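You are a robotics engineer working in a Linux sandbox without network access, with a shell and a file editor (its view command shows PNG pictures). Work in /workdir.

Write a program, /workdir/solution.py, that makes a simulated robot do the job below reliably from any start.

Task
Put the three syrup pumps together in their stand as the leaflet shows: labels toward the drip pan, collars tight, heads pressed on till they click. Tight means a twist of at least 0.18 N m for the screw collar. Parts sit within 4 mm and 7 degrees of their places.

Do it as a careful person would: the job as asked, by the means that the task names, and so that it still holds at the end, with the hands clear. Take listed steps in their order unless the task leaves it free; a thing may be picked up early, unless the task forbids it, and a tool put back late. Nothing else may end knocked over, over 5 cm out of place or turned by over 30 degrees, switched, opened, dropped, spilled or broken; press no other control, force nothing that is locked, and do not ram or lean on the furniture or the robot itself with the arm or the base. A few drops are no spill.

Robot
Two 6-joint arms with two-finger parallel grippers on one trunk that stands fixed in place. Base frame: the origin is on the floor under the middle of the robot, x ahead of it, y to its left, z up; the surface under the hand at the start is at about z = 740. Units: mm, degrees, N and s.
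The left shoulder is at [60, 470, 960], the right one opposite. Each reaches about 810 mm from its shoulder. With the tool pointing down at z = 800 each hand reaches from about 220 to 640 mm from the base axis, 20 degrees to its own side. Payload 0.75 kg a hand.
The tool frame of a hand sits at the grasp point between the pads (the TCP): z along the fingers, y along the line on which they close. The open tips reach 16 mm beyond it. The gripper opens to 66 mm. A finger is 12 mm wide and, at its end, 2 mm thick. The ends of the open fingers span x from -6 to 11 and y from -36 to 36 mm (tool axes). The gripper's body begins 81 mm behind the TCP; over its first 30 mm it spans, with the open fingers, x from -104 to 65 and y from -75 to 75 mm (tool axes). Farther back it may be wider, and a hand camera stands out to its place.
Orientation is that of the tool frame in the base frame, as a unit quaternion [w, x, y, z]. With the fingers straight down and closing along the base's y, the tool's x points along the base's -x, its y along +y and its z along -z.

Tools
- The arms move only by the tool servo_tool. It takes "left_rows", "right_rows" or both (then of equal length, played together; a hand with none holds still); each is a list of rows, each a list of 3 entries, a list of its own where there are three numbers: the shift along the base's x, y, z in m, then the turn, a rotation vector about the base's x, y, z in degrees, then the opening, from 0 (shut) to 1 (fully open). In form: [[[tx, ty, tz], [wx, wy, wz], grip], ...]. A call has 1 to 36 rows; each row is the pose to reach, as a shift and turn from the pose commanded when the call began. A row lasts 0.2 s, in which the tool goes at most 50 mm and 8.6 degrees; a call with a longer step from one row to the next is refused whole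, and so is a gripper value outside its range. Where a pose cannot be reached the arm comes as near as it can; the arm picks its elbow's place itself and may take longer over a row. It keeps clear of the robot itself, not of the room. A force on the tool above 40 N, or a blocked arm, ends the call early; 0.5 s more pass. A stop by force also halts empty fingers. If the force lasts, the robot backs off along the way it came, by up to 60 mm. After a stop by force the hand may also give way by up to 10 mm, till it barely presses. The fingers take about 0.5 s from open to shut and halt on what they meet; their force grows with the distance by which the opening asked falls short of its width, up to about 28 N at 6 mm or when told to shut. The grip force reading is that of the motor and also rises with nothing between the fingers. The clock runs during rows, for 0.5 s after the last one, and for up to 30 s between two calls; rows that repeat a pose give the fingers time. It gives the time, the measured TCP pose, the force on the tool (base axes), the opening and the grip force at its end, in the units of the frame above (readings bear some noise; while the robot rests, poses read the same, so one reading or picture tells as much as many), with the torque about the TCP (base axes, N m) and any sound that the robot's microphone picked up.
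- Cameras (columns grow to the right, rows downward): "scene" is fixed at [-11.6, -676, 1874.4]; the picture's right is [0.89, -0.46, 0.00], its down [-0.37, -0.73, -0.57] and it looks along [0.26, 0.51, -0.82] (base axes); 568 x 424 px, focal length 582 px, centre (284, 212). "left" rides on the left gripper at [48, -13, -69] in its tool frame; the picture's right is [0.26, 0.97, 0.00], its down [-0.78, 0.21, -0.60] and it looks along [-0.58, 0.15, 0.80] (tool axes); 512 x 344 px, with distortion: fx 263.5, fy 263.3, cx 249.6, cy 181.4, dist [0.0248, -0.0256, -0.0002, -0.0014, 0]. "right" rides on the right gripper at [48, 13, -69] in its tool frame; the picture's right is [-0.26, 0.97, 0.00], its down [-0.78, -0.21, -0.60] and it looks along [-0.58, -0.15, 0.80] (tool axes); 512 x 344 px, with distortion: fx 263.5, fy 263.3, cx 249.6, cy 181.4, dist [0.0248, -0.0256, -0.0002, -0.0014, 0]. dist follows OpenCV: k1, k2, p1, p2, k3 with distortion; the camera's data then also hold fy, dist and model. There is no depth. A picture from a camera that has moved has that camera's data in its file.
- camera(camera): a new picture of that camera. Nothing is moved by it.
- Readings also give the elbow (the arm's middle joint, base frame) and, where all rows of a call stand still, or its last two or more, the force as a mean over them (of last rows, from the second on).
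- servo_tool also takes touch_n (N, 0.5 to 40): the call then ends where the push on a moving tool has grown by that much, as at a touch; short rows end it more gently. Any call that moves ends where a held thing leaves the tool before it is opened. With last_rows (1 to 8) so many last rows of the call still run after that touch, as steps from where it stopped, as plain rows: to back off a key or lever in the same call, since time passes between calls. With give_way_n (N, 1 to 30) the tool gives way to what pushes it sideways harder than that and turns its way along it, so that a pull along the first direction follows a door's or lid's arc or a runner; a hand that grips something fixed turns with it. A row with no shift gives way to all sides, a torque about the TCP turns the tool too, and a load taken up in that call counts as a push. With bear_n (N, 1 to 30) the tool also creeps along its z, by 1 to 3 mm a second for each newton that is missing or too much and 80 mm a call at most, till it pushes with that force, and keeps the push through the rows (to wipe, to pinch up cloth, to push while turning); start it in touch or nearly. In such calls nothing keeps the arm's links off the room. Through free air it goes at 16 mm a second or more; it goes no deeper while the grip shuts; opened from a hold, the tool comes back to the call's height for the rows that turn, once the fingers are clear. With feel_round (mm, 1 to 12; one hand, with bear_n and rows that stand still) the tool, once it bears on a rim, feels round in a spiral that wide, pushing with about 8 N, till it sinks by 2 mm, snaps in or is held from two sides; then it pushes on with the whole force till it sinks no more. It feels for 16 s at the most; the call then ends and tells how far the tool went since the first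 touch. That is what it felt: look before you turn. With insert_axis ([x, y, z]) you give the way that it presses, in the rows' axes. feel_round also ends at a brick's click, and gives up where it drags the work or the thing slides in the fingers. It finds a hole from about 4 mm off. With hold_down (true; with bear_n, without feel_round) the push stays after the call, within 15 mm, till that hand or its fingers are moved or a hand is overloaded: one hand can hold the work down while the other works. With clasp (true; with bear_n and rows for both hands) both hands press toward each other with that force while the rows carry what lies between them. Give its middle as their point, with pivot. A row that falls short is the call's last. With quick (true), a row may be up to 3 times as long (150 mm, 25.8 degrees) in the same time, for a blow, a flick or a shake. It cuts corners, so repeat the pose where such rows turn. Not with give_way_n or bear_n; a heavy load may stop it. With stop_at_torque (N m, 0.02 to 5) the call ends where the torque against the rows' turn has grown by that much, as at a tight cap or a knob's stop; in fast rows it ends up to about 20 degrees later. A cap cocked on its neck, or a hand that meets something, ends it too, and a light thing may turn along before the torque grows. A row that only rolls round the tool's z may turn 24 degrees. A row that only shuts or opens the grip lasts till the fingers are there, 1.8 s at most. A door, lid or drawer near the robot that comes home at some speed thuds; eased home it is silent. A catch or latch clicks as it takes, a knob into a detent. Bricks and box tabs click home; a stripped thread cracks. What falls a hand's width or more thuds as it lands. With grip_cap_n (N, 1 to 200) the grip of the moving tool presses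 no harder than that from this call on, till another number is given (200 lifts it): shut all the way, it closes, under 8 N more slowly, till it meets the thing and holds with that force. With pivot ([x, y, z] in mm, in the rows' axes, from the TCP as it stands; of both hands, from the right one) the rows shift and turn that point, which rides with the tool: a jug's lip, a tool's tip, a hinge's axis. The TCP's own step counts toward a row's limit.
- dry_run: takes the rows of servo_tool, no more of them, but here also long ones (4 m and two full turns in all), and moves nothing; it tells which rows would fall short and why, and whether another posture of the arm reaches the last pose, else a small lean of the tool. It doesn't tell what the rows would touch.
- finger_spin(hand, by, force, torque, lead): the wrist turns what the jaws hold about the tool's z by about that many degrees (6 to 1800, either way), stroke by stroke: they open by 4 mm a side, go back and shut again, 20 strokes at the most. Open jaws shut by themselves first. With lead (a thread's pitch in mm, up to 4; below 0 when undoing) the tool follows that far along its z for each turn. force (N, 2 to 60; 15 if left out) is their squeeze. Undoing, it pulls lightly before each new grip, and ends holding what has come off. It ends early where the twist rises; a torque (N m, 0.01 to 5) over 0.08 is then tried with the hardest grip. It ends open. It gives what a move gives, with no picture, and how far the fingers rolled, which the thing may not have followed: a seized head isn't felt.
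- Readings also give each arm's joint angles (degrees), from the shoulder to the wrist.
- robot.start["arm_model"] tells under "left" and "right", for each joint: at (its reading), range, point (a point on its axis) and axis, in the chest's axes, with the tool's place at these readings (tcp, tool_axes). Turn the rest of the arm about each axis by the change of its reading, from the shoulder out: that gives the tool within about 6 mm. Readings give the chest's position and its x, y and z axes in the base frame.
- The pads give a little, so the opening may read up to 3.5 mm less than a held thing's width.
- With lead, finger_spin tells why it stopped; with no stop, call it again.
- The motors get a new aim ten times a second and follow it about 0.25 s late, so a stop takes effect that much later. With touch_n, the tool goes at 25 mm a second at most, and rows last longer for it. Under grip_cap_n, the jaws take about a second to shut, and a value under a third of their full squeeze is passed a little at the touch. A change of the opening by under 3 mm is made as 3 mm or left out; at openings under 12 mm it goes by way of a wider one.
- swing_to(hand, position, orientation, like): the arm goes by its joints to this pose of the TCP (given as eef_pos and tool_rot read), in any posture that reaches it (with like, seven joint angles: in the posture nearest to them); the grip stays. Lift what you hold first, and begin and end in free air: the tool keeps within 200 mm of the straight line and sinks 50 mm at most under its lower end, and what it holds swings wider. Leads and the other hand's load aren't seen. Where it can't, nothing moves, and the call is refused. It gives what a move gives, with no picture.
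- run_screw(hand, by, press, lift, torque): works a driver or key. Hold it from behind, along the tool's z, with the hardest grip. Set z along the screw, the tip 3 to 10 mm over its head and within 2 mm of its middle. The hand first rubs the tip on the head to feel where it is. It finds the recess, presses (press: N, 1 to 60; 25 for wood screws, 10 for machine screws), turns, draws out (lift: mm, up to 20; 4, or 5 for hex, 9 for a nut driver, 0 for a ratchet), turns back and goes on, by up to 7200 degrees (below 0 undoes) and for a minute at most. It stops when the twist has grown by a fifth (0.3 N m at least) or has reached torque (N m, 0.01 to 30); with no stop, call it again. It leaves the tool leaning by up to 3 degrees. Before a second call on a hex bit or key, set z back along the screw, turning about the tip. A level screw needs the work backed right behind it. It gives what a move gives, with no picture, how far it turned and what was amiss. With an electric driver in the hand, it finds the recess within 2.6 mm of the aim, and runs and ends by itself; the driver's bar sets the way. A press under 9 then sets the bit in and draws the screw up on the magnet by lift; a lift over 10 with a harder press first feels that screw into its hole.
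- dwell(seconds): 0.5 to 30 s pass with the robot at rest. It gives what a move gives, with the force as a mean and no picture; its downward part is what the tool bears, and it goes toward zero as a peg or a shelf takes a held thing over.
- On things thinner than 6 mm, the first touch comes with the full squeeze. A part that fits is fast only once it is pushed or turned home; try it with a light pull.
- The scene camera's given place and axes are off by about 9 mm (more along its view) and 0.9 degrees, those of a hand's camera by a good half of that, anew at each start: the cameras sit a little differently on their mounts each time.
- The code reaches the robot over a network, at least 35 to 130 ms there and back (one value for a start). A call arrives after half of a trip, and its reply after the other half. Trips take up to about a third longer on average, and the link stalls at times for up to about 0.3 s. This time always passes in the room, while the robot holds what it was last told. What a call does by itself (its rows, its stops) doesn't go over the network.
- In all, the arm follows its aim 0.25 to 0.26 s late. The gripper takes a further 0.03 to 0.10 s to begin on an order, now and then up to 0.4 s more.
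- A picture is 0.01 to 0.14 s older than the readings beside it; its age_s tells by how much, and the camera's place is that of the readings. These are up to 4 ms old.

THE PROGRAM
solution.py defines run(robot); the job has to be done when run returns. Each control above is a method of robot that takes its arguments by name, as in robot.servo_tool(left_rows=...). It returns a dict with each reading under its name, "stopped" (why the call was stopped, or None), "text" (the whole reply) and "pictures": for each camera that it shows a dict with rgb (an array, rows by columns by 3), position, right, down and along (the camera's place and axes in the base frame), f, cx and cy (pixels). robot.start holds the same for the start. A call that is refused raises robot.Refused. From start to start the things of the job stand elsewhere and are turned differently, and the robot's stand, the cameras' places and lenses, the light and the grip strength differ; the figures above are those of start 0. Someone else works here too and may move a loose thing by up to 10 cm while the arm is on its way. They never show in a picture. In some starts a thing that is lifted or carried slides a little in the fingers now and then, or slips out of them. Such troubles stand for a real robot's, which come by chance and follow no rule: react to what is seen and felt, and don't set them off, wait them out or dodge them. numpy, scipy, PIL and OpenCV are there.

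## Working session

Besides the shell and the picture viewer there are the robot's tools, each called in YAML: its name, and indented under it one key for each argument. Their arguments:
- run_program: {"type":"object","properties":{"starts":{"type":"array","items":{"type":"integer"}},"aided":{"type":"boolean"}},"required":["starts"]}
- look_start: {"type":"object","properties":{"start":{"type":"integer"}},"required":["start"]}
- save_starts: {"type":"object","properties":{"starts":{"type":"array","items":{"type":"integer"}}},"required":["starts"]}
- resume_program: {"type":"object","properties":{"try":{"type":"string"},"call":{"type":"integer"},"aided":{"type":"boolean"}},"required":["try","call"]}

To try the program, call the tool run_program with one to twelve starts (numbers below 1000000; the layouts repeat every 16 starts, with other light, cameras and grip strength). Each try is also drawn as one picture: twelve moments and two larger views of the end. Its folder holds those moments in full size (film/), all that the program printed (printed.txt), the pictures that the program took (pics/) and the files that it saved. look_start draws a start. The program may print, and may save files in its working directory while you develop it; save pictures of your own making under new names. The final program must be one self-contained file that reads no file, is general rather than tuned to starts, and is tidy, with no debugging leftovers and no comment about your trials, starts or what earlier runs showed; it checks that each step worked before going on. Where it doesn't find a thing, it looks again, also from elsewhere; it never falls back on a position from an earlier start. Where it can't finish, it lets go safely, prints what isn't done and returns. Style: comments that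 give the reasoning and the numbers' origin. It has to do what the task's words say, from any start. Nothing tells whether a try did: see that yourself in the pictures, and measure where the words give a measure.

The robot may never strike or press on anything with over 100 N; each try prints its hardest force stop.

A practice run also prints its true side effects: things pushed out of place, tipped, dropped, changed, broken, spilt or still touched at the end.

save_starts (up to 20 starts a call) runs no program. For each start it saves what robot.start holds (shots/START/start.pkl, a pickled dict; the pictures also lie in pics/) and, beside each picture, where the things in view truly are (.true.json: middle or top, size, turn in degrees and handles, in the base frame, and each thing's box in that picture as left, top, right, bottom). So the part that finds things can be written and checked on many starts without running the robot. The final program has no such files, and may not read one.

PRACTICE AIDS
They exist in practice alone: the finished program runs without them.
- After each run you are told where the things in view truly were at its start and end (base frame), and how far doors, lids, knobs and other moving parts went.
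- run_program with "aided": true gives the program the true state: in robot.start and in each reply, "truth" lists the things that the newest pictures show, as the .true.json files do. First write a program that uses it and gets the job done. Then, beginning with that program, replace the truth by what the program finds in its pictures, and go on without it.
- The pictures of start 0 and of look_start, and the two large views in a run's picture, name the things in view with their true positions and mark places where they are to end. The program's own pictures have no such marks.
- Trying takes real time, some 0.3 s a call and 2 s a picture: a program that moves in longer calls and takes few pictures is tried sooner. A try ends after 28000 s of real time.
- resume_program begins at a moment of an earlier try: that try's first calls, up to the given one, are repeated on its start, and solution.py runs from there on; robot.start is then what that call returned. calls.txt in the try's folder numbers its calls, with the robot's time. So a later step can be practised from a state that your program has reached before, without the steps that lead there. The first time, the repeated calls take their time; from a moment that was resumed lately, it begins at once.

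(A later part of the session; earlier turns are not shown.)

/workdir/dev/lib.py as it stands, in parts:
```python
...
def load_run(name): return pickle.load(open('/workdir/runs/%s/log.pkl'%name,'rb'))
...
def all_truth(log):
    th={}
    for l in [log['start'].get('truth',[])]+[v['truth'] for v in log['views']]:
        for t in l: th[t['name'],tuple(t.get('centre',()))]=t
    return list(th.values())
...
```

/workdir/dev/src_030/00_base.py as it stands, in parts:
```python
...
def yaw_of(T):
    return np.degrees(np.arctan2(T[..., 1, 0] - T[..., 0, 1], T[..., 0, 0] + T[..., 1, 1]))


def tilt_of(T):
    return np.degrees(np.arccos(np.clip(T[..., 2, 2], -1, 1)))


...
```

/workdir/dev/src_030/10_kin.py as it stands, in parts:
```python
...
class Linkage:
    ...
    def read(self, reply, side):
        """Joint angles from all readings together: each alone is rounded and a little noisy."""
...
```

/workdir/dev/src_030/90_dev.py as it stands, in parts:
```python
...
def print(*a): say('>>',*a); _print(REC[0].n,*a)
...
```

```bash
cd /workdir/dev/src; cat 80_job.py 90_dev.py
```

```text
# --------------------------------------------------------------------------------------
# The job
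# --------------------------------------------------------------------------------------
# The task asks for 0.18 N m; the rest is for the reading's noise. The pads slip from about 0.35 on.
TIGHT = .25
# A part counts as seated well inside the task's 4 mm and 7 degrees: sideways, up, tilt, turn.
SITTING = np.array([3., 2.3, 3.5, 4.])
# The pan's and the grate's offsets add up, so each gets only half of the 4 mm.
CENTRED = 2.


class Job(StandMover):
    def persist(self, step, needed, tries=8):
        """Repeat a step till it says that it is done; after a mishap, find out first where things are."""
        for _ in range(tries):
            try:
                self.regain(needed())
                if step():
                    return True
            except Trouble as trouble:
                print('trying again:', trouble)
                touched = [self.stand] * any(norm(arm.pose()[:3, 3] - self.stand.middle) < 220 for arm in self.arms)
                self.withdraw()
                for thing in needed() + touched:
                    thing.misses += 2 * (not thing.holder and (not thing.base or thing.base.kind == 'rack'))
        return False

    def withdraw(self):
        """Get the hands out of whatever they were doing."""
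        for arm in self.arms:
            try:
                if arm.held and (arm.empty or 'left the tool' in str(arm.reply['stopped'])):
                    self.world.lose(arm.held)
                    arm.held = None
                if not arm.held:
                    arm.set_fingers(arm.width + 14)
                if not arm.parked:
                    arm.follow(np.linspace(arm.body.q, self.lifted(arm, arm.pose(), HOVER), 8)[1:])
                    arm.opening = arm.opening if arm.held else OPEN
            except Trouble as trouble:
                print('while withdrawing:', trouble)

    def regain(self, needed):
        """Look after the loose things that pictures have missed, and seek the lost ones that are needed."""
        needed = needed + [thing.base for thing in needed] + [self.stand]
        for thing in self.world.things:
            loose = thing.kind != 'board' and not (thing.holder or thing.fast) and (not thing.base or thing in needed)
            moved = loose and not thing.lost and thing.misses >= 2 and not self.inspect(thing)
            if moved:
                print(f'the {thing.name} has been moved')
            if moved or (thing.lost and thing in needed):
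                self.seek(thing)
        if self.stand.lost:
            raise Trouble('the stand is nowhere to be seen')

    def place_stand(self):
        move, in_way = self.best_slide()
        if move.any() and not in_way:
            self.slide(self.stand, move)
            self.slides += 1
            return False
        in_way = in_way or self.hemmed_in()
        if in_way:
            self.clear_away(in_way[0], move)
        return not in_way

    def misfit(self, thing, base, seat):
        """How far a thing is from a seat: sideways, up, tilt and turn."""
        there = inv(base.pose @ seat) @ thing.pose
        return np.array([norm(there[:2, 3]), abs(there[2, 3]), tilt_of(there), abs(yaw_of(there)) * (not thing.shape.round)])

    def tie(self, thing, base, seat):
        """From now on the thing's place is told from its base's."""
        thing.base = base
        if thing.shape.round:
            seat = frame(seat[:3, 3])
            thing.pose = thing.pose @ spin(2, -yaw_of(inv(base.pose) @ thing.pose))
        play = {'grate': (3, 3, .3, .3, .3, 2), 'head': (.4, .4, .5, .5, .5, 5)}.get(thing.kind, PLAY)
        self.world.pin(thing, base.pose @ seat, play)
        base.fast |= thing.kind == 'pump'

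    def fit(self, name, base, seats):
        """Put a thing of this name on one of some seats on a base, unless one is there; tells whether that worked."""
        failures = []

        def candidates():
            things = self.world.all(name)
            return ([thing for thing in things if thing.holder or thing.base is base] or
                    [thing for thing in things if thing not in self.world.load_of(self.stand)])

        def step():
            things = [thing for thing in candidates() if not thing.lost]
            if not things:
                raise Trouble(f'the {name} is nowhere to be seen')
            # After a failure with one of some like things, another gets its turn.
            thing = min(things, key=lambda t: norm(t.middle - base.middle) + 500 * failures.count(t))
            if thing.fast and name != 'head':
                return True
            if thing.kind == 'bottle' and not thing.holder:
                self.find_label(thing)
            if not thing.holder:
                seat = min(seats, key=lambda seat: self.misfit(thing, base, seat)[3])
                aside, up, tilt, turn = self.misfit(thing, base, seat) / SITTING
                inside = thing.fast or (aside < 1.7 and up < 1 and tilt < 1)
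                centred = thing.fast or aside < (CENTRED / SITTING[0] if name in ('pan', 'grate') else 1)
                if inside and centred and turn < 1:
                    self.tie(thing, base, seat)
                    return True
                if inside and name in ('grate', 'head'):
                    return self.adjust(thing, base, seat)
            try:
                self.bring(thing, base, seats, failures.count(thing))
            except Trouble:
                failures.append(thing)
                raise
            return False

        return self.persist(step, candidates, 12)

    def bring(self, thing, base, seats, failures):
        """One move toward a seat: all the way, or to a place from which the thing can be taken better."""
        goals, rise = [base.pose @ seat for seat in seats], FITTINGS[thing.kind][0] + 20
        if thing.holder:
            arm = next(arm for arm in self.arms if arm.held is thing)
            costs = [self.usable_as_held(arm, goal, rise) for goal in goals]
            # A fresh grip helps most, but a pump that is laid down is hard to take up again.
            patience = {'pump': 4, 'head': 1}.get(thing.kind, 2)
            if not np.isfinite(costs).any() or thing.misses or failures % patience == 0:
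                return self.put_aside(arm)
            target = np.argmin(costs)
        else:
            cost, arm, grip, target = self.plan(thing, goals, rise)
            if not np.isfinite(cost):
                if not failures:    # a close look comes first
                    raise Trouble(f'the {thing.name} seems out of reach')
                return self.unblock(thing, goals, rise)
            self.pick_up(arm, thing, grip)
            if np.ndim(target):
                return self.put_down(arm, target)
        self.insert(arm, base, seats[target])
        try:
            if thing.kind == 'head':
                thing.fast = self.press(arm, base, seats[target])
        finally:
            self.let_go(arm, base, seats[target])
        self.world.loosen(base, [.5, .5, 0, 0, 0, .5])
        if not (self.inspect(thing) or self.inspect(thing, 220) or thing.fast):
            self.seek(thing)

    def press(self, arm, pump, seat):
        """Push the head down ever harder till it is heard to click, which takes about 13 N."""
        q = arm.body.solve(raised(arm.pose(), -self.height(arm.held, pump, seat)))
        for force in range(8, 33, 4):
            arm.follow([q] * 3, force=[force - 4, force - 2, force])
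            if 'heard' in arm.reply['text']:
                return True
        return False

    def adjust(self, thing, base, seat):
        """Shift the grate in the pan, or turn a head on its stem, without lifting it."""
        costs = self.costs(thing, thing.pose) + self.costs(thing, base.pose @ seat) + GRIPS[thing.kind].costs
        costs[:, GRIPS[thing.kind].costs >= FETCH] = np.inf
        if not np.isfinite(costs).any():
            raise Trouble(f'the {thing.name} is out of reach')
        side, grip = np.unravel_index(costs.argmin(), costs.shape)
        arm = self.arms[side]
        self.take(arm, thing, grip)
        try:
            there = self.world.where(thing)
            move = inv(there) @ base.pose @ seat
            there = there @ upright(*move[:2, 3] * (thing.kind == 'grate'), 0, yaw_of(move))
            for _ in range(2):
                arm.glide(self.tool_for(arm, there), 1., learn=False)
        finally:
            self.let_go(arm, base)
        self.inspect(thing)
        return False

    def screw_on(self, bottle):
        """Put a collar on a bottle and tighten it; one that does not take the thread is put on anew."""
        for _ in range(3):
            collar = self.on(bottle, 'collar')
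            if collar and collar.fast:
                return True
            begun = collar and (inv(bottle.pose) @ collar.pose)[2, 3] < COLLAR_LOOSE - SITTING[1]
            if begun or self.fit('collar', bottle, [upright(0, 0, COLLAR_LOOSE, turn) for turn in AROUND[::2]]):
                if self.persist(lambda: self.tighten(self.on(bottle, 'collar'), bottle), list, 2):
                    return True
        return False

    def tighten(self, collar, bottle):
        """Turn the collar by the last joint alone, stroke by stroke; it takes about two turns."""
        # The pads reach down to the foot of the loose collar, so they still have it when it has sunk.
        hold = inv(collar.pose) @ bottle.pose @ frame(UP * (COLLAR_LOOSE + 15)) @ spin(1, 180)
        arm = min(self.arms, key=lambda arm: norm((arm.links.shoulder - collar.middle)[:2]))
        hold = hold @ spin(2, -160 - arm.body.solve(collar.pose @ hold)[5])
        if not np.isfinite(strain(arm.body, collar.pose @ hold)):
            raise Trouble('the collar is out of reach')
        if not self.reach_for(arm, collar, hold, 50, .8):
            raise Trouble('the fingers do not get round the collar')
        friction, tight = np.mean([self.turn(arm, by) for by in (6, 3)]), False
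        for _ in range(6):
            arm.set_fingers(0)
            tight = self.stroke(arm, friction)
            arm.set_fingers(50)
            if tight:
                break
            arm.roll(-160 - arm.aim[5], 16)
        arm.glide(raised(arm.pose(), HOVER), 8)
        arm.opening = OPEN
        self.world.put(collar, bottle.pose @ frame(UP * (COLLAR_TIGHT + 2)), [.7, .7, 3, 1, 1, .01], base=bottle)
        self.world.loosen(bottle, [.7, .7, 0, 0, 0, .8])
        self.world.loosen(self.stand, [1, 1, 0, 0, 0, 1])
        seen = self.inspect(collar) or self.inspect(collar, 220)
        # A cocked collar jams too, so it must also be seen to have come all the way down.
        if tight and seen and (inv(bottle.pose) @ collar.pose)[2, 3] < COLLAR_TIGHT + SITTING[1]:
            self.tie(collar, bottle, frame(UP * COLLAR_TIGHT))
            collar.fast = self.on(bottle, 'pump').fast = True
        return collar.fast

    def turn(self, arm, by, **options):
        """Roll the wrist on, and give its torque after that."""
        if arm.opening == 0 and abs(arm.width - 35) > 3:
            raise Trouble('the fingers have not got the collar')
        arm.roll(by, 3, **options)
        return arm.twist()

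    def stroke(self, arm, friction):
        """One stroke of the wrist: briskly while the collar runs free, then by degrees till it is tight."""
        while arm.aim[5] < 146:
            twist = self.turn(arm, min(105, 148 - arm.aim[5]), stop_at_torque=.12) - friction
            if twist > .07 or 'torque grew' in arm.reply['text']:
                twists = [0.]
                while len(twists) < 5 or twists[-1] > .07:
                    twists.append(self.turn(arm, 1.5) - friction)
                    # One reading is uncertain by 0.03 N m, so it takes a high one or two in a row.
                    if twists[-1] > TIGHT + .06 or np.mean(twists[-2:]) > TIGHT:
                        print('twist', np.round(friction, 2), np.round(twists, 2))
                        return True
                    if len(twists) == 15:   # the pads slip
                        print('twist', np.round(friction, 2), np.round(twists, 2))
                        return np.mean(twists[-6:]) > .2
        return False

    def press_on(self, pump):
        """Click a head onto a pump, with its spout over the pan."""
        return self.fit('head', pump, [upright(0, 0, HEAD_ON - NECK + FLANGE, yaw_of(inv(pump.pose) @ self.stand.pose))])

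    def on(self, base, kind):
        return next((thing for thing in self.world.all(kind) if thing.base is base), None)

    def steps(self):
        """The leaflet's steps once the stand is in place, each with its name."""
        world, stand = self.world, self.stand
        pockets = {world.all(name)[0]: frame((x, y, FLOOR)) for name, (x, y) in zip(SYRUPS, POCKETS)}
        # The farthest pocket first, so that the hand never has to lean over a finished one.
        bottles = sorted(pockets, key=lambda bottle: (stand.pose @ pockets[bottle])[1, 3])
        steps = [(f'{b.name} bottle', lambda b=b: self.fit(b.name, stand, [pockets[b]])) for b in bottles]
        steps += [('pan', lambda: self.fit('pan', stand, [upright(*PAN_PLACE, FLOOR, turn) for turn in (0, 180)])),
                  ('grate', lambda: self.fit('grate', world.all('pan')[0], [upright(0, 0, PAN_FLOOR, turn) for turn in (0, 180)]))]
        hanging = [upright(0, 0, NECK - FLANGE, turn) for turn in AROUND[::2]]
        steps += [(f'{b.name} pump', lambda b=b: self.fit('pump', b, hanging)) for b in bottles[::-1]]
        steps += [(f'{b.name} collar', lambda b=b: self.screw_on(b)) for b in bottles[::-1]]
        steps += [(f'{b.name} head', lambda b=b: self.press_on(self.on(b, 'pump'))) for b in bottles[::-1]]
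        return steps

    def assemble(self):
        """Do the job; gives what is left undone."""
        if not self.survey():
            return ['everything, since the stand is nowhere to be seen']
        self.persist(self.place_stand, list, 12)
        steps = self.steps()
        # The second round only puts right what the last pictures show to have been disturbed.
        for last in (False, True):
            for i, (_, step) in enumerate(steps):
                if not step():
                    return [name for name, _ in steps[i:]]
            if not last:
                self.persist(self.review, list, 2)
        return []

    def review(self):
        points, earlier = app(self.stand.pose, [(x, y, 70) for x, y in POCKETS + [PAN_PLACE]]), []
        for _ in range(3):
            arm = self.face(points, 240, earlier, along=unit(self.stand.pose[:3, 1] - 2 * UP) / 2)
            if arm:
                self.look(arm, self.stand)
        return True

    def finish(self):
        """Leave nothing in the hands, and the hands clear of everything."""
        for arm in self.arms:
            for _ in range(3):
                try:
                    if arm.held:
                        self.put_aside(arm)
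                    self.park(arm)
                    break
                except Trouble as trouble:
                    print('while finishing:', trouble)
                    self.withdraw()


def run(robot):
    job = Job(robot)
    undone = job.assemble()
    job.finish()
    print('not done: ' + ', '.join(undone) if undone else 'done')
import pickle, time as _time, traceback, functools
np.set_printoptions(precision=2, suppress=True, linewidth=170)
KIND={'pump stand':'stand','drip pan':'pan','drip grate':'grate','screw collar':'collar','pump head':'head','pump':'pump','pump drainer':'rack','maple work board':'board'}
CAP=2500
class Recorder:
    def __init__(s,robot): s._r=robot; s.start=s.start0=robot.start; s.Refused=robot.Refused; s.n=0; s.truth=[robot.start.get('truth',[])]; s.calls=[]; s.t=0
    def __getattr__(s,name):
        f=getattr(s._r,name)
        def call(**k):
            if s.t>CAP: raise TimeoutError('dev time cap')
            r=f(**k); s.n+=1; s.t=r.get('time_s',s.t)
            if name=='camera': s.truth.append(r.get('truth',[]))
            else:
                s.calls.append((s.n,name,{a:b for a,b in k.items() if 'rows' not in a},{a:b for a,b in r.items() if a not in('pictures','truth')}))
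                h=[l for l in r['text'].split('\n') if 'heard' in l]
                if h or (r.get('stopped') and 'torque grew' not in r['stopped']): say('  !!',h,r.get('stopped'))
            return r
        return call
LOG=[]; SENT=[]; REC=[None]; TRACE=[]; DEPTH=[0]; _print=print
def say(*a): TRACE.append('%4d '%REC[0].n+' '*DEPTH[0]+' '.join(str(x) for x in a))
def print(*a): say('>>',*a); _print(REC[0].n,*a)
def snapshot(w):
    return dict(P=w.P.astype(np.float32),wood=dict(w.wood),bodies={h:dict(errors=b.errors.copy(),q=b.q.copy(),seen_at=b.seen_at.copy(),nominal=b.nominal.copy()) for h,b in w.bodies.items()},
        things=[dict(name=t.name,pose=t.pose.copy(),holder=t.holder,lost=t.lost,misses=t.misses,firm=t.firm,fast=t.fast,faces=t.faces.copy(),base=w.things.index(t.base) if t.base else None) for t in w.things])
def load_world(w,s):
    for x,t in zip(w.things,s['things']):
        vars(x).update({k:(v.copy() if hasattr(v,'copy') else v) for k,v in t.items()}); x.base=None if t['base'] is None else w.things[t['base']]
    w.P=s['P'].astype(float); w.P=(w.P+w.P.T)/2+1e-8*np.eye(len(w.P)); w.wood=s['wood']
    for h,b in s['bodies'].items(): vars(w.bodies[h]).update({k:v.copy() for k,v in b.items()})
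_snap=Observer.snap
def snap(s,arm):
    v=_snap(s,arm); v.i=len(LOG)
    LOG.append(dict(n=s.robot.n,world=snapshot(s.world),side=v.side,q=v.q,width=v.width,K=v.K,png=cv2.imencode('.png',v.rgb)[1],truth=s.robot.truth[-1])); return v
Observer.snap=snap
_see=World.see
def see(w,view,things=None):
    live=len(w.wood) and view.i==len(LOG)-1
    if live: LOG[view.i]['world']=snapshot(w)
    f=_see(w,view,things)
    if live: say('  see',view.i,view.side[0],' '.join('%s%d%s:%.2f%s'%(t.name[:4],w.things.index(t),'*'*bool(t.holder),x.grade,'' if x.good else '?') for t,x in f.items() if t.kind!='board' and (x.scale.mean()>1.3 or t.holder or (not x.good and t.misses))))
    return f
World.see=see
_send=Arm.send
def send(s,aims,**k):
    try: _send(s,aims,**k)
    finally: SENT.append((s.robot.n,s.side,aims[-1].copy(),s.body.q.copy(),s.width,s.reply[s.side+'_force'],s.reply[s.side+'_moment'],s.reply['stopped']))
Arm.send=send
def show(x):
    if isinstance(x,Thing): return '%s%d'%(x.name,(x.slot.start-42)//6)
    if isinstance(x,Arm): return x.side
    if isinstance(x,np.ndarray) and x.shape==(4,4): return '<%d %d %d y%d t%d>'%(*x[:3,3],yaw_of(x),tilt_of(x))
    if isinstance(x,(list,tuple)): return '['+' '.join(show(y) for y in x[:4])+']' if len(x)<=4 else '[%d]'%len(x)
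    if isinstance(x,(float,np.floating)): return '%.2f'%x
    if callable(x): return ''
    return str(x)
def traced(cls,name,brief=False):
    f=getattr(cls,name)
    def g(s,*a,**k):
        if not brief: say(name,*[show(x) for x in a])
        DEPTH[0]+=1
        try: r=f(s,*a,**k)
        finally: DEPTH[0]-=1
        if brief: say(name,*[show(x) for x in a[:1]],'->',show(r))
        elif r is not None: say(' ->',show(r))
        return r
    setattr(cls,name,g)
for n in 'inspect seek discover find_label take let_go put_down put_aside insert slide clear_away unblock tighten press adjust corner review withdraw fit reach_for'.split(): traced(Job,n)
for n in 'plan best_slide height hemmed_in'.split(): traced(Job,n,True)
_tie=Job.tie
def tie(s,thing,base,seat): say('tie',show(thing),s.misfit(thing,base,seat),thing.faces if thing.kind=='bottle' else ''); _tie(s,thing,base,seat)
Job.tie=tie
_bring=Job.bring
def bring(s,thing,base,seats,n):
    m=min((s.misfit(thing,base,x) for x in seats),key=lambda m:m[3])
    if m[0]<30 and not thing.holder: say('misfit',show(thing),m)
    return _bring(s,thing,base,seats,n)
Job.bring=bring
_steps=Job.steps
def steps(s):
    def lenient(name,f):
        def g():
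            if name in FAILED: return True
            say('STEP',name,'t=%d'%REC[0].t)
            try: ok=f()
            except (AttributeError,TypeError,ValueError,IndexError): ok=False; print(traceback.format_exc()[-600:])
            if not ok: print('FAILED',name); FAILED.append(name); s.finish()
            return True
        return g
    return [(n,lenient(n,f)) for n,f in _steps(s)]
Job.steps=steps; FAILED=[]
_measure=World.measure; _jg=joint_grade; JG=[]
def joint_grade(f): JG.append(_jg(f)); return JG[-1]
def measure(w,thing,views):
    JG.clear(); p=thing.pose; r=_measure(w,thing,views); say('measure',show(thing),np.array(JG),r,np.round(gap(thing.pose,p),1),'firm'*thing.firm); return r
World.measure=measure
_find=Search.find
def find(s,thing,heights):
    r=_find(s,thing,heights); say('find',thing.name,*['%.2f%s'%(g,show(p)) for g,p in r[:5]]); return r
Search.find=find
_persist=Job.persist
def persist(s,*a):
    checkpoint(s); return _persist(s,*a)
Job.persist=persist
CP={}
def checkpoint(H):
    w=H.world; s=snapshot(w); s['P']=w.P.copy()
    s['arms']=[{k:(w.things.index(v) if isinstance(v,Thing) else v.copy() if hasattr(v,'copy') else v) for k,v in vars(a).items() if k not in('robot','body','links','reply')} for a in H.arms]
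    CP[H.robot.n]=s; say('checkpoint')
def resume(robot,run,n):
    log=pickle.load(open('/workdir/runs/%s/log.pkl'%run,'rb')); s=log['cp'][n]
    robot.start=robot.start0=log['start']; robot.n=n; H=Job(robot); load_world(H.world,s)
    for arm,a in zip(H.arms,s['arms']): vars(arm).update(a); arm.held=None if a['held'] is None else H.world.things[a['held']]
    return H
_run=run
def dev_run(robot,job):
    rec=REC[0]=Recorder(robot)
    try: job(rec)
    except TimeoutError: print('time cap')
    except Exception: print(traceback.format_exc()[-700:])
    finally:
        pickle.dump(dict(views=LOG,sent=SENT,calls=rec.calls,start=dict(rec.start0),cp=CP),open('log.pkl','wb'))
        open('trace.txt','w').write('\n'.join(TRACE)+'\n'); _print('calls',rec.n,'pics',len(LOG),'cpu',round(_time.process_time()),'t',rec.t)
def run(robot): dev_run(robot,_run)
```

```bash
cd /workdir/dev; cat lib.py tr.sh ed.py; ls /workdir/runs | tail -14; cat blind.py
```

```text
import pickle,glob,sys,time,json
for f in sorted(glob.glob('/workdir/dev/src/[0-8]*.py')): exec(compile(open(f).read(),f,'exec'))
np.set_printoptions(precision=2, suppress=True, linewidth=170)
KIND={'pump stand':'stand','drip pan':'pan','drip grate':'grate','screw collar':'collar','pump head':'head','pump':'pump','pump drainer':'rack','maple work board':'board'}
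def truth_items(L,st):
    th={}
    for l in [st]+L:
        for t in l.get('truth',[]): th[t['name'],tuple(t['centre'])]=t
    out=[]
    for t in th.values():
        k='bottle' if 'bottle' in t['name'] else KIND.get(t['name'])
        if k is None or t.get('tilt',0)>3: continue
        T=upright(*t['centre'][:2],t['foot_top_z'][0],t['yaw'])
        if k=='head': T=T@frame((0,20,0))
        if k=='board': T=raised(T@spin(2,90),10)
        out.append((k,T))
    return out
def draw(world,view,fits,sc=2,gamma=.75,mask=True):
    im=cv2.resize((255*(view.rgb[:,:,::-1]/255.)**gamma).astype(np.uint8),None,fx=sc,fy=sc,interpolation=cv2.INTER_CUBIC)
    if mask:
        cs,_=cv2.findContours(cv2.resize(view.free,None,fx=sc,fy=sc,interpolation=cv2.INTER_NEAREST),cv2.RETR_LIST,cv2.CHAIN_APPROX_NONE); cv2.drawContours(im,cs,-1,(255,128,0),1)
    for f in fits:
        if f.count:
            for u,h in zip(f.u,f.hit): cv2.circle(im,tuple(int(round(x)) for x in (u+.5)*sc-.5),1,(0,200,0) if h>.4 else (0,0,255),-1 if sc>1.5 else 1)
    return np.ascontiguousarray(im[::-1,::-1])
def sheet(ims,cols=2,name='/workdir/dev/v.png'):
    ims=list(ims); cols=min(cols,len(ims))
    while len(ims)%cols: ims.append(np.zeros_like(ims[0]))
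    cv2.imwrite(name,np.vstack([np.hstack(ims[i:i+cols]) for i in range(0,len(ims),cols)]))
def load_run(name): return pickle.load(open('/workdir/runs/%s/log.pkl'%name,'rb'))
def load_world(w,s):
    for x,t in zip(w.things,s['things']):
        vars(x).update({k:(v.copy() if hasattr(v,'copy') else v) for k,v in t.items()}); x.base=None if t['base'] is None else w.things[t['base']]
    w.P=s['P'].astype(float); w.P=(w.P+w.P.T)/2+1e-8*np.eye(len(w.P)); w.wood=s['wood']
    for h,b in s['bodies'].items(): vars(w.bodies[h]).update({k:v.copy() for k,v in b.items()})
def restore(log,v):
    w=World(log['start']); load_world(w,v['world']); view=raw_view(v); view.mask(w.bodies[view.side].mount); return w,view
SURVEY={s:('024_start%d' if s<8 else '025_start%d')%s for s in range(16) if s!=12}
def all_truth(log):
    th={}
    for l in [log['start'].get('truth',[])]+[v['truth'] for v in log['views']]:
        for t in l: th[t['name'],tuple(t.get('centre',()))]=t
    return list(th.values())
def raw_view(v):
    K=v['K']; return View(dict(rgb=cv2.imdecode(v['png'],1),f=K[0,0],fy=K[1,1],cx=K[0,2],cy=K[1,2]),v['side'],v['q'],v['width'])
class FakeRobot:
    def __init__(s,start): s.start=start
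def job_at(run,n):
    log=load_run(run); s=log['cp'][n]; H=Job(FakeRobot(log['start'])); load_world(H.world,s)
    for arm,a in zip(H.arms,s['arms']): vars(arm).update(a); arm.held=None if a['held'] is None else H.world.things[a['held']]
    return H
#!/bin/bash
# tr.sh RUN from to [all]
awk -v a=$2 -v b=$3 '$1>=a && $1<=b' /workdir/runs/$1/trace.txt | grep -vE "${4:-^$}" | grep -vE 'checkpoint|reach_for|^ *[0-9]+ +-> True|^ *[0-9]+ +inspect' | sed -E 's/ +/ /g' | cut -c1-150
def sub(f,a,b,n=1):
    p='/workdir/dev/src/'+f; s=open(p).read(); assert s.count(a)>=1,(f,a); assert n!=1 or s.count(a)==1,(f,a,s.count(a)); open(p,'w').write(s.replace(a,b))
def between(f,a,b,new):
    p='/workdir/dev/src/'+f; s=open(p).read(); i=s.index(a); j=s.index(b,i) if b else len(s); open(p,'w').write(s[:i]+new+s[j:])
029_start29
029_start30
030_start22
030_start25
030_start31
030_start32
030_start33
030_start34
030_start35
030_start36
030_start40
030_start42
030_start43
030_start46
# blind kinematic dry run from the saved surveys
__name__='x'
exec(open('/workdir/dev/u14.py').read())
import traceback
_p=print; SAID=set()
def print(*a,**k):
    m=' '.join(map(str,a))
    if m not in SAID: _p(m,flush=True)
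    SAID.add(m)
def show(x):
    if isinstance(x,Thing): return '%s%d'%(x.name[:5],(x.slot.start-42)//6)
    if isinstance(x,Arm): return x.side[0]
    return ''
T=[0]; EV=[]
def send(s,aims,**k):
    assert len(aims)<=36
    T[0]+=.2*len(aims)+.65
    a=aims[-1]; s.aim=a; q=a-s.bias-s.sag(a); s.body.q=a-s.bias-s.sag(q)-s.friction(q)*s.way
    s.width=s.opening if s.opening>0 else W[0]; s.reply=dict(stopped=None,text='heard'); 
Arm.send=send; W=[0]; TW=[0]
def twist(s): TW[0]+=1; return 0 if TW[0]%12 else .5
Arm.twist=twist
def stroke(s,arm,f): arm.roll(300,3); TW[0]+=1; return TW[0]%3==0
Job.stroke=stroke
_take=Job.take
def take(s,arm,thing,grip):
    W[0]=GRIPS[thing.kind].widths[grip]; EV.append('%s:%s t%d'%(show(arm),show(thing),180-tilt_of(thing.pose@GRIPS[thing.kind].holds[grip]))); _take(s,arm,thing,grip)
Job.take=take
_tight=Job.tighten
def tighten(s,c,b): W[0]=36; return _tight(s,c,b)
Job.tighten=tighten
Job.look=lambda s,a,t: True
Job.watch_load=lambda s,a: {}
def inspect(s,t,d=150):
    points = app(t.pose, t.shape.skin[::len(t.shape.skin) // 30 + 1]); e=[]
    for _ in range(2):
        if not s.face(points[points[:, 2] >= np.median(points[:, 2]) - 1], d+t.shape.reach/2, e): EV.append('NOVANTAGE '+show(t))
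    s.world.level(t); t.misses=0; return True
Job.inspect=inspect
Job.find_label=lambda s,b: None
Job.survey=lambda s: True
def seek(s,t): EV.append('SEEK '+show(t))
Job.seek=seek
_pd=Job.put_down
def pd(s,a,p): EV.append('(down)'); _pd(s,a,p)
Job.put_down=pd
for s in map(int,sys.argv[1:]):
    H,views,truth=world_for(s); w=H.world; T[0]=0; EV.clear(); t0=time.process_time()
    b=next(x for x in truth if 'board' in x['name']); H.board.pose=upright(*b['centre'][:2],750,wrap(b['yaw']+90,180))
    for kind in ('collar','head','rack','honey'):
        X=[x for x in truth if KIND.get(x['name'])==kind or kind=='honey' and kind in x['name']]; TT=w.all(kind)
        for t,x in zip(TT,X):
            if x.get('tilt',0)>3:
                P=upright(*x['centre'][:2],750,x['yaw'])@(RESTS['head'][1] if x['tilt']>60 else np.eye(4))
            else: P=upright(*x['centre'][:2],round(x['foot_top_z'][0],-1),x['yaw'])@frame((0,20*(kind=='head'),0))
            if kind=='rack' and not t.lost: continue
            w.move(t,P)
    try: u=H.assemble(); H.finish()
    except Exception: u=traceback.format_exc()[-900:]
    print(s,'t=%d cpu=%d'%(T[0],time.process_time()-t0),u,' '.join(EV),flush=True)
```

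```bash
cd /workdir/dev; grep -n "head16" /workdir/runs/030_start35/trace.txt | grep -v " see " | head -70 | cut -c1-170; tail -30 /workdir/runs/030_start35/printed.txt | cut -c1-200
```

```text
15:  51  inspect head16
18:  55   measure head16 [0.48 0.57] False [0. 0. 0. 0. 0. 0.] 
20:  58   measure head16 [0.47 0.61] False [0. 0. 0. 0. 0. 0.] 
22:  58  inspect head16
25:  63   measure head16 [0.81 0.81] True [ -0.2   1.7   5.1   9.2   3.4 -12.4] 
427: 698  plan head16 -> [inf left 0 0]
435: 705  inspect head16
438: 709   measure head16 [0.65 0.81] True [  1.5   3.5  -3.5 -24.4   0.6   2. ] 
440: 709  plan head16 -> [inf left 0 0]
441: 709  unblock head16 [<345 -100 870 y-98 t0>] 30.40
444: 712  inspect head16
447: 716   measure head16 [0.82 0.81] True [-0.   0.5  0.2 -1.3  0.9 -1. ] 
449: 716  plan head16 -> [inf left 0 0]
450: 716  unblock head16 [<345 -100 870 y-98 t0>] 30.40
453: 719  inspect head16
456: 723   measure head16 [0.78 0.8 ] True [ 0.   0.1  0.4  0.6  0.1 -0.7] 
458: 723  plan head16 -> [inf left 0 0]
459: 723  unblock head16 [<345 -100 870 y-98 t0>] 30.40
462: 726  inspect head16
465: 730   measure head16 [0.8 0.8] True [-0.5 -0.5  0.1  0.4 -1.7  0.3] 
467: 730  plan head16 -> [inf left 0 0]
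468: 730  unblock head16 [<345 -100 870 y-98 t0>] 30.40
471: 733  inspect head16
474: 738   measure head16 [0.78 0.79] True [-0.3  0.7  0.2 -1.3 -0.7 -0.2] 
476: 738  plan head16 -> [inf left 0 0]
477: 738  unblock head16 [<345 -100 870 y-98 t0>] 30.40
480: 741  inspect head16
483: 745   measure head16 [0.82 0.79] True [0.5 0.1 0.1 0.6 0.5 0.2] 
485: 745  plan head16 -> [inf left 0 0]
486: 745  unblock head16 [<345 -100 870 y-98 t0>] 30.40
489: 748  inspect head16
492: 752   measure head16 [0.78 0.8 ] True [-0.2 -0.  -0.2 -0.9  0.4 -0.1] 
494: 752  plan head16 -> [inf left 0 0]
495: 752  unblock head16 [<345 -100 870 y-98 t0>] 30.40
498: 755  inspect head16
501: 759   measure head16 [0.79 0.78] True [0.4 0.2 0.2 0.1 0.7 0.2] 
503: 759  plan head16 -> [inf left 0 0]
504: 759  unblock head16 [<345 -100 870 y-98 t0>] 30.40
507: 762  inspect head16
510: 766   measure head16 [0.81 0.81] True [-0.2 -1.  -0.2  1.3 -0.1 -0.1] 
512: 766  plan head16 -> [inf left 0 0]
513: 766  unblock head16 [<345 -100 870 y-98 t0>] 30.40
516: 769  inspect head16
519: 774   measure head16 [0.8  0.79] True [-0.3  0.8 -0.  -1.5 -1.2 -0.4] 
521: 774  plan head16 -> [inf left 0 0]
522: 774  unblock head16 [<345 -100 870 y-98 t0>] 30.40
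525: 777  inspect head16
528: 781   measure head16 [0.8 0.8] True [-0.  -0.4 -0.3  0.1  0.   0.2] 
530: 781  plan head16 -> [inf left 0 0]
531: 781  unblock head16 [<345 -100 870 y-98 t0>] 30.40
537: 785 inspect head16
540: 789  measure head16 [0.81 0.81] True [ 0.6  0.1 -0.2 -0.5 -0.5  0.4] 
421 twist 0.08 [0.   0.07 0.15 0.2  0.27 0.25]
511 twist 0.1 [0.   0.07 0.24 0.31]
616 twist 0.08 [0.   0.18 0.29 0.37]
698 trying again: the head seems out of reach
709 trying again: the head is out of reach
716 trying again: the head is out of reach
723 trying again: the head is out of reach
730 trying again: the head is out of reach
738 trying again: the head is out of reach
745 trying again: the head is out of reach
752 trying again: the head is out of reach
759 trying again: the head is out of reach
766 trying again: the head is out of reach
774 trying again: the head is out of reach
781 trying again: the head is out of reach
784 FAILED molasses head
796 done
calls 796 pics 171 cpu 219 t 1689.0
```

```bash
cd /workdir/dev; sed -n 1,30p /workdir/runs/030_start35/trace.txt | cut -c1-220; cat u2.py; cat > x1.py <<'E'
exec(open('lib.py').read())
log=load_run('030_start35')
for i,v in enumerate(log['views']):
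    if v['n'] in range(50,66) or v['n'] in range(700,720):
        hs=[t for t in v['truth'] if t['name']=='pump head' and t['centre'][1]<-330]
        e=v['world']['things'][16]['pose']
        print(i,v['n'],[(t['centre'],t.get('yaw'),t.get('tilt'),t['foot_top_z']) for t in hs],e[:3,3],yaw_of(e).round(),tilt_of(e).round())
print([t for t in all_truth(log) if 'board' in t['name']][:1])
E
python3 x1.py
```

```text
  51 discover [6] [20] [[200 -500] [740 680]] [740.00 750.00]
  51  find rack 1.07<511 -249 750 y89 t0> 1.07<511 -249 750 y89 t0> 1.04<511 -249 750 y89 t0> 0.97<512 -244 750 y90 t0> 0.47<300 103 746 y90 t3>
  51  find pan 0.95<422 287 750 y89 t1> 0.93<422 287 749 y89 t1> 0.79<422 299 743 y89 t2> 0.50<640 64 735 y98 t1> 0.49<637 86 737 y97 t2>
  51  find grate 1.04<556 342 749 y23 t0> 1.03<556 342 750 y23 t0>
  51  find honey 0.98<538 175 745 y21 t0>
  51  find mustard 0.99<347 185 749 y166 t0> 0.59<337 164 766 y162 t95> 0.58<335 159 766 y161 t74> 0.57<336 162 767 y162 t98> 0.53<328 286 766 y-2 t86>
  51  find molasses 1.08<350 274 747 y164 t0> 0.74<365 571 761 y178 t96> 0.73<233 488 777 y6 t91> 0.73<365 557 780 y178 t99> 0.69<231 490 774 y-3 t86>
  51 discover [6] [20] [[200 -500] [740 680]] [740.00 750.00]
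  51  find collar 1.00<396 -267 743 y113 t3> 0.97<443 -209 749 y45 t2> 0.94<367 -360 742 y57 t2> 0.76<613 114 755 y102 t66> 0.71<610 116 759 y82 t64>
  51  find head 0.95<516 -87 745 y-71 t1> 0.95<421 -117 747 y-22 t0> 0.70<518 -87 763 y125 t162> 0.69<306 -402 759 y2 t168> 0.67<304 -400 738 y-141 t13>
  51  find collar 0.96<442 -209 749 y46 t2> 0.95<366 -361 742 y57 t1> 0.75<614 115 753 y104 t65> 0.73<624 21 755 y108 t61> 0.73<617 51 764 y102 t69>
  51  find head 0.95<421 -117 747 y-22 t0> 0.70<306 -405 757 y1 t163> 0.64<689 -117 746 y164 t23> 0.60<421 -114 769 y-171 t158> 0.54<412 -110 759 y-36 t81>
  51  find collar 0.93<366 -361 742 y54 t1> 0.75<614 115 753 y106 t65> 0.74<625 21 753 y106 t62> 0.74<384 291 781 y93 t90> 0.72<369 -357 772 y-52 t167>
  51  find head 0.72<694 -118 747 y164 t40> 0.68<306 -404 759 y-12 t158> 0.63<305 -398 741 y-139 t10> 0.55<713 -121 762 y-12 t158> 0.55<305 -402 738 y-132 t1>
  51  inspect head16
  53     see 20 r stan0:1.04 head10:0.93
  55     see 21 r rack2:1.05
  55   measure head16 [0.48 0.57] False [0. 0. 0. 0. 0. 0.] 
  58     see 22 l rack2:1.16
  58   measure head16 [0.47 0.61] False [0. 0. 0. 0. 0. 0.] 
  58   -> False
  58  inspect head16
  61     see 23 r coll9:0.93 coll15:1.05
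  63     see 24 r 
  63   measure head16 [0.81 0.81] True [ -0.2   1.7   5.1   9.2   3.4 -12.4] 
  63   -> True
  63 checkpoint
  63 best_slide -> [[-135.  -45.   90.] []]
  63 slide stand0 [-135.  -45.   90.]
  63  take right stand0 22
exec(open('/workdir/dev/lib.py').read())
log=load_run(sys.argv[1]); V=log['views']
if len(sys.argv)==2: print([(i,v['n']) for i,v in enumerate(V)]); sys.exit()
ims=[]
for i in map(int,sys.argv[2].split(',')):
    w,view=restore(log,V[i]); f=w.see(view)
    print(i,V[i]['n'],[(t.name,round(float(x.share),2),x.count) for t,x in f.items()])
    ims.append(draw(w,view,f.values(),float(sys.argv[3]) if len(sys.argv)>3 else 1.5))
sheet(ims)
19 51 [([304.0, -383.0, 764.0], -172.0, 26, [739.0, 789.0])] [0. 0. 0.] 0.0 0.0
20 53 [([304.0, -383.0, 764.0], -172.0, 26, [739.0, 789.0])] [ 694.85 -118.65  747.99] 164.0 41.0
21 55 [([304.0, -383.0, 764.0], -172.0, 26, [739.0, 789.0])] [ 694.85 -118.65  747.99] 164.0 41.0
22 58 [([304.0, -383.0, 764.0], -172.0, 26, [739.0, 789.0])] [ 694.85 -118.65  747.99] 164.0 41.0
23 61 [([304.0, -383.0, 764.0], -172.0, 26, [739.0, 789.0])] [ 306.46 -404.74  759.82] -13.0 158.0
24 63 [([304.0, -383.0, 764.0], -172.0, 26, [739.0, 789.0])] [ 306.46 -404.74  759.82] -13.0 158.0
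25 65 [([304.0, -383.0, 764.0], -172.0, 26, [739.0, 789.0])] [ 306.29 -403.08  764.97] -12.0 149.0
142 703 [([305.0, -380.0, 752.0], -169.0, 1, [740.0, 763.0])] [ 305.5  -402.97  764.09] -15.0 148.0
143 705 [([305.0, -380.0, 752.0], -169.0, 1, [740.0, 763.0])] [ 305.5  -402.97  764.09] -15.0 148.0
144 707 [([305.0, -380.0, 752.0], -169.0, 1, [740.0, 763.0])] [ 305.47 -402.98  764.09] -15.0 148.0
145 709 [([305.0, -380.0, 752.0], -169.0, 1, [740.0, 763.0])] [ 305.47 -402.98  764.09] -15.0 148.0
146 714 [([305.0, -380.0, 752.0], -169.0, 1, [740.0, 763.0])] [ 306.89 -399.51  760.63] -12.0 173.0
147 716 [([305.0, -380.0, 752.0], -169.0, 1, [740.0, 763.0])] [ 306.82 -399.61  760.63] -12.0 173.0
[{'name': 'maple work board', 'centre': [424.0, 14.0, 745.0], 'size': [800.0, 300.0, 10.0], 'yaw': -90.0, 'tilt': 0, 'foot_top_z': [740.0, 750.0]}]
```

```bash
cd /workdir/dev; python3 u2.py 030_start35 23,24,146,147 1.5
```

```text
23 61 [('rack', 0.89, 86), ('head', 0.75, 136), ('collar', 0.74, 87), ('collar', 0.85, 153), ('board', 0.95, 40)]
24 63 [('stand', 0.5, 175), ('mustard', 0.92, 26), ('head', 0.79, 110), ('head', 0.85, 136), ('collar', 0.92, 62), ('board', 0.89, 99)]
146 714 [('rack', 0.86, 188), ('head', 0.73, 105), ('board', 0.86, 28)]
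147 716 [('head', 0.97, 90), ('board', 0.88, 20)]
```

View /workdir/dev/v.png

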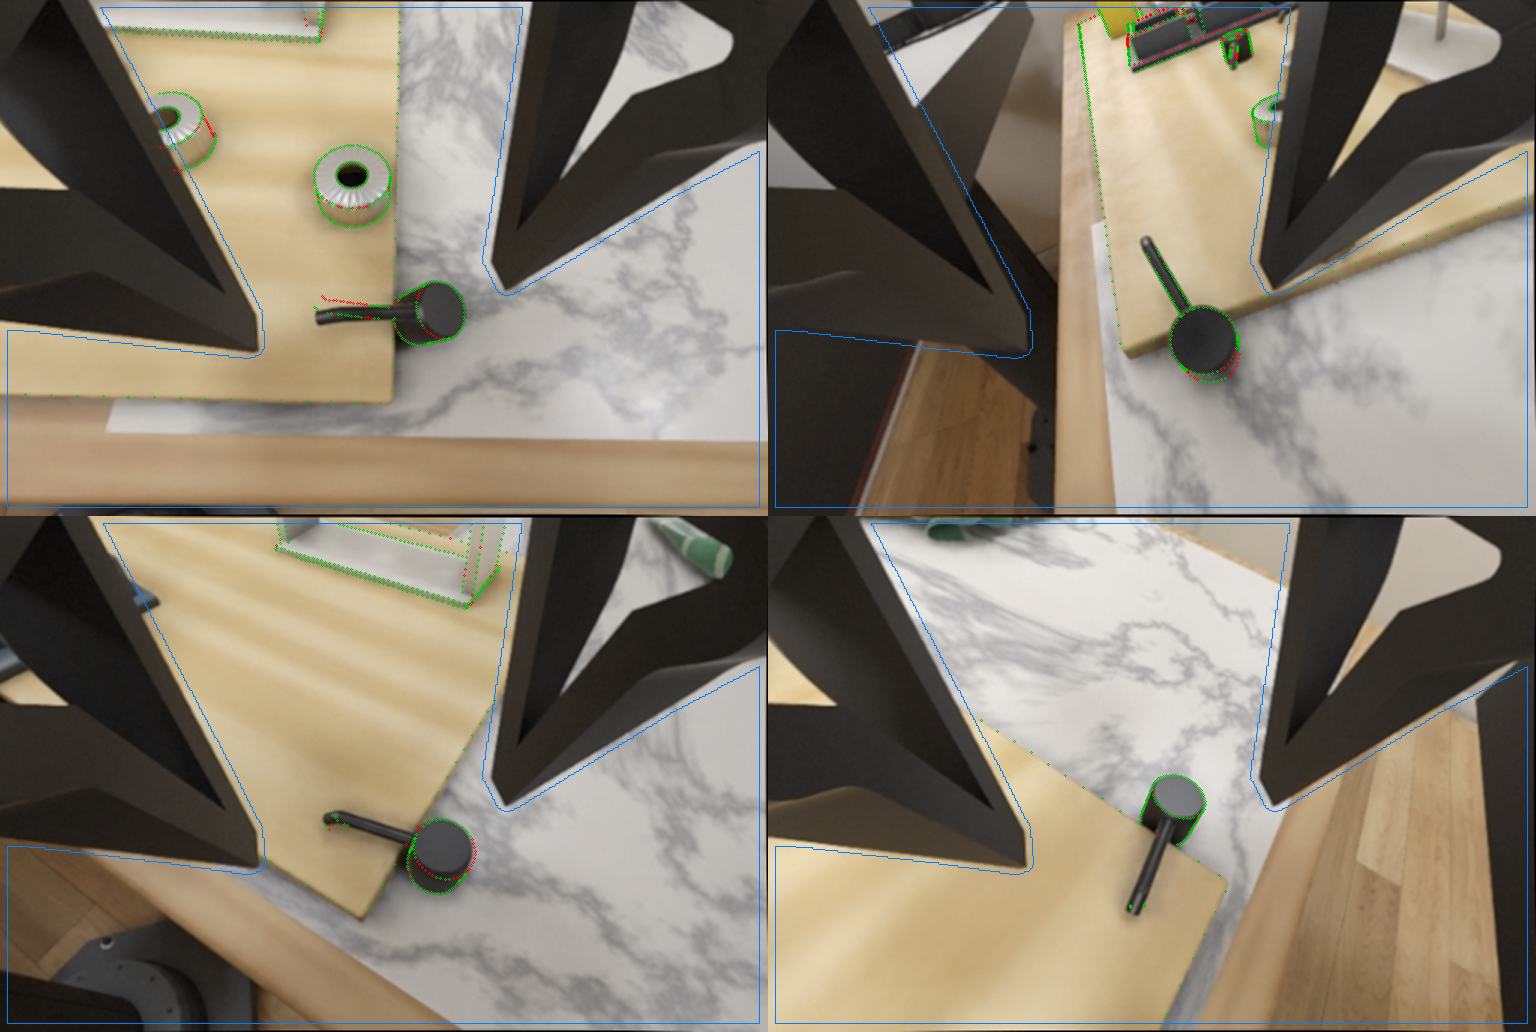

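```bash
cd /workdir/dev; cat cmp.py; cat w4.py | head -60; cat fin.py
```

```text
# cmp.py RUN from,to [kinds]: estimate after each view against truth, both relative to the stand
exec(open('/workdir/dev/lib.py').read())
log=load_run(sys.argv[1]); V=log['views']; a,b=map(int,sys.argv[2].split(',')); kinds=sys.argv[3].split(',')
st=None
for i,v in enumerate(V[:b+1]):
    st=next((t for t in v['truth'] if t['name']=='pump stand'),st)
    if i<a: continue
    w,view=restore(log,v); f=w.see(view); S=upright(*st['centre'][:2],750,st['yaw']); out=[]
    for t in w.things:
        if t in f and (t.name in kinds or t.kind in kinds):
            T=inv(w.things[0].pose)@w.where(t); c=app(T,t.shape.middle)
            c2=[(norm(app(inv(S),x['centre'])-c),x) for x in v['truth'] if (KIND.get(x['name'])==t.kind or t.name in x['name'])]
            if not c2: continue
            x=min(c2,key=lambda p:p[0])[1]; d=c-app(inv(S),x['centre'])
            out.append('%s%d%s g%.2f d%s yaw%+.0f tilt %.1f/%d %s'%(t.name,w.things.index(t),'*'*bool(t.holder),f[t].grade,np.round(d,1),wrap(yaw_of(T)-x['yaw']+st['yaw'],90),tilt_of(T),x['tilt'],np.round(np.degrees(T[:2,2]),1)))
    print(i,v['n'],view.side[0],' | '.join(out))
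# for held views before contact: grade at the prior in-hand pose, grade of the wider fit, errors of both
exec(open('/workdir/dev/lib.py').read())
import re,collections
out=[]
for run in [r.split('/')[-1] for r in sorted(glob.glob('/workdir/runs/%s*'%sys.argv[1]))]:
    log=load_run(run); V=log['views']; lines=open('/workdir/runs/%s/trace.txt'%run).read().split('\n')
    eps=[]; cur=None
    for l in lines:
        m=re.search(r'take (\w+) ([a-z]+)(\d+) (\d+)',l)
        if m: cur=[int(m.group(3)),int(m.group(4)),[]]; eps.append(cur)
        m=re.search(r'see (\d+) .*\*',l)
        if m and cur: cur[2].append(int(m.group(1)))
        if ' height ' in l or 'let_go' in l or 'withdraw' in l: cur=None
    for idx,grip,views in eps:
        for b in views:
            st=None
            for v in V[:b+1]: st=next((t for t in v['truth'] if t['name']=='pump stand'),st)
            S=upright(*st['centre'][:2],750,st['yaw']); s0=V[views[0]]['world']
            w,view=restore(log,V[b]); t=w.things[idx]
            if t.holder!=view.side: continue
            t.pose=s0['things'][idx]['pose'].copy(); w.P[t.slot]=0; w.P[:,t.slot]=0; w.P[t.slot,t.slot]=np.diag(np.square([.7,.4,.7,1,1,1]))
            f1=w.fit(view,t.shape,w.where(t),thing=t); w.loosen(t,t.leeway); f2=w.fit(view,t.shape,w.where(t),thing=t)
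            r=[]
            for T in (w.where(t),nudge(w.where(t),f1.move),nudge(w.where(t),f2.move)):
                T=inv(w.things[0].pose)@T; c=app(T,t.shape.middle-[0,0,.5*(t.kind=='bottle')])
                c2=[(norm(app(inv(S),x['centre'])-c),x) for x in V[b]['truth'] if (KIND.get(x['name'])==t.kind or t.name in x['name'])]
                if not c2: break
                x=min(c2,key=lambda p:p[0])[1]; r.append([*(c-app(inv(S),x['centre'])),tilt_of(T)-x['tilt'],wrap(yaw_of(T)-x['yaw']+st['yaw'],90)*(not t.shape.round)])
            if len(r)==3: out.append((run[2:3]+run[-2:],t.name,grip,b,views.index(b),f1.grade,f2.grade,f1.move,f2.move,np.array(r)))
pickle.dump(out,open('/tmp/w4_%s.pkl'%sys.argv[1],'wb'))
# fin.py RUN...: last seen truth in the stand's frame
exec(open('/workdir/dev/lib.py').read())
for r in sys.argv[1:]:
    log=load_run(r); V=log['views']; st=None; last={}
    for v in V[-8:]:
        st=next((t for t in v['truth'] if t['name']=='pump stand'),st)
    S=upright(*st['centre'][:2],750,st['yaw'])
    for v in V[-8:]:
        for t in v['truth']:
            c=app(inv(S),t['centre'])
            if abs(c[0])<120 and abs(c[1])<70 and t['name']!='pump stand' and 'board' not in t['name']: last[t['name'],round(c[0]/78)]=(c,wrap(t['yaw']-st['yaw'],180),t['tilt'],t['foot_top_z'])
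    print(r,' '.join('%s%+d(%.0f %.0f %.0f y%.0f t%d)'%(k[0].split()[-1][:4],k[1],*(c-[78*k[1],0,0]),y*(k[0].split()[-1] not in('collar','pump')),t) for k,(c,y,t,f) in sorted(last.items(),key=lambda x:(x[0][0].split()[-1],x[0][1]))))
```

```bash
cd /workdir/dev; ./tr.sh 030_start22 725 760 | head -40; python3 u21.py 030_start22 732 748; cat u21.py
```

```text
 725 let_go left
 731 see 143 l 
 733 see 144 l 
 733 measure head13 [0.91 0.92] True [-0.7 0.6 -0.8 0.1 -0.4 13.6] firm
 733 plan head16 -> [4.36 left 8 0]
 733 take left head16 8
 736 see 145 l stan0:0.93 mola7:1.10 head10:1.03 head16:0.98
 738 see 146 l stan0:0.86 head16:1.02
 743 -> False
 743 >> trying again: the fingers did not close on the head
 743 withdraw
 748 see 147 l 
 751 see 148 l 
 751 measure stand0 [0.92 0.92] True [-0.6 0.4 0. -0.1 0. 0.1] firm
 754 see 149 r 
 756 see 150 r 
 756 measure head10 [0.88 0.88] True [ 0.9 0.5 0.1 0. -0.1 0.1] firm
 759 see 151 l 
732 l q [ 13.   9. 127. -17.  60. 102.] tcp [327.  481.9 845.8] tilt 22 lag [2.2 2.1 5.2] w 66.1 F [-0.4, -0.8, 0.5] 
734 l q [-60.  42.  55.  16.  69. 126.] tcp [401.4 -14.  921.7] tilt 21 lag [ 5.8 -0.6 16.3] w 39.9 F [-4.7, 8.9, -1.3] 
735 l q [-72.  55.  52.  25.  54. 125.] tcp [ 325.6 -108.   820.3] tilt 28 lag [-1.6 -3.  11.7] w 39.9 F [-0.1, -0.5, 2.3] 
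737 l q [-72.  57.  54.  25.  50. 124.] tcp [ 323.  -108.   791.2] tilt 28 lag [-0.6 -2.5 11.9] w 39.9 F [1.2, -1.5, 1.7] 
739 l q [-72.  58.  54.  25.  49. 123.] tcp [ 323.4 -107.1  783.7] tilt 28 lag [ 4.5 -0.5  2.6] w 39.9 F [1.2, -1.9, 2.0] 
740 l q [-72.  58.  54.  25.  49. 123.] tcp [ 323.4 -107.   783.4] tilt 28 lag [ 1.  -4.8 -8.3] w 39.9 F [1.2, -0.9, 1.3] 
741 l q [-72.  58.  54.  26.  49. 123.] tcp [ 326.3 -107.4  782.5] tilt 28 lag [-0.1 -6.4 -5.2] w 39.9 F [-0.3, 2.1, 2.2] 
742 l q [-72.  58.  53.  26.  50. 123.] tcp [ 325.  -108.   783.5] tilt 28 lag [ 0.7 -6.2 -6. ] w 39.9 F [-2.0, 6.4, 1.9] 
743 l q [-72.  57.  54.  25.  51. 124.] tcp [ 323.3 -105.   787.4] tilt 27 lag [ 4.3 -7.5  9.8] w 39.9 F [2.6, -11.8, -3.1] 
744 l q [-72.  57.  54.  25.  51. 124.] tcp [ 323.  -104.6  787.5] tilt 27 lag [ 4.5 -7.9  9.8] w 54.0 F [3.7, -12.2, -3.7] 
745 l q [-72.  53.  51.  23.  58. 128.] tcp [ 322.3 -103.   843.1] tilt 27 lag [ 3.8 -7.3 13.3] w 54.0 F [0.9, -3.2, -2.3] 
746 r q [  1. -17. 115.  -2.  83.   2.] tcp [ 329.4 -469.9 1025.3] tilt 1 lag [ 0.3 -0.8  1.5] w 65.7 F [1.7, -0.1, 0.0] 
747 l q [-52.  42.  52.   1.  86. 144.] tcp [396.1  48.3 925.7] tilt 1 lag [ 1.1 -0.2 -9.5] w 66.1 F [-3.0, 3.6, 0.3] 
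stand [336.6  46.6 750.1] -88.7 0.1 f | board [429.4  73.5 749.5] 0.6 0.1  | rack [ 522.  -191.7  750.6] 90.5 0.3 f | pan [300.4  45.9 758.3] 91.5 0.1 f | grate [300.1  47.1 762.5] 91.6 0.3 f | honey [365.2 125.7 758.4] -89.0 0.1 f | mustard [365.5  47.5 758.4] -90.0 1.4 f | molasses [367.  -30.3 757.9] -89.5 0.5 f | pump [367.  -30.7 771.8] -89.4 0.3 f | collar [368.  -31.3 834.7] -89.5 0.5 f | head [ 284.1 -285.2  750. ] 111.9 0.1 f | pump [365.6  47.7 772.1] -89.9 1.1 f | collar [364.8 125.2 834.9] -89.0 0.1 f | head [317.4 443.  750.1] 73.8 0.0 f | pump [365.2 125.3 772.1] -89.0 0.1 f | collar [366.3  47.3 834.8] -89.9 1.0 f | head [ 330.  -109.9  750. ] 99.2 0.1 f | # u21.py RUN from to : sent moves
exec(open('/workdir/dev/lib.py').read())
log=load_run(sys.argv[1]); a,b=int(sys.argv[2]),int(sys.argv[3])
v=[v for v in log['views'] if v['n']<=b][-1]; w,_=restore(log,v)
for n,side,aim,q,width,f,m,st in log['sent']:
    if a<=n<=b:
        B=w.bodies[side]; T=B.tool(q); print(n,side[0],'q',q.round(0),'tcp',T[:3,3].round(1),'tilt %.0f'%(180-tilt_of(T)),'lag',(B.tool(aim)[:3,3]-T[:3,3]).round(1),'w',width,'F',f,(st or '')[:40])
for t in w.things: print(t.name,t.pose[:3,3].round(1),round(yaw_of(t.pose),1),round(tilt_of(t.pose),1),'L'*t.lost+'f'*t.firm,end=' | ')
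```

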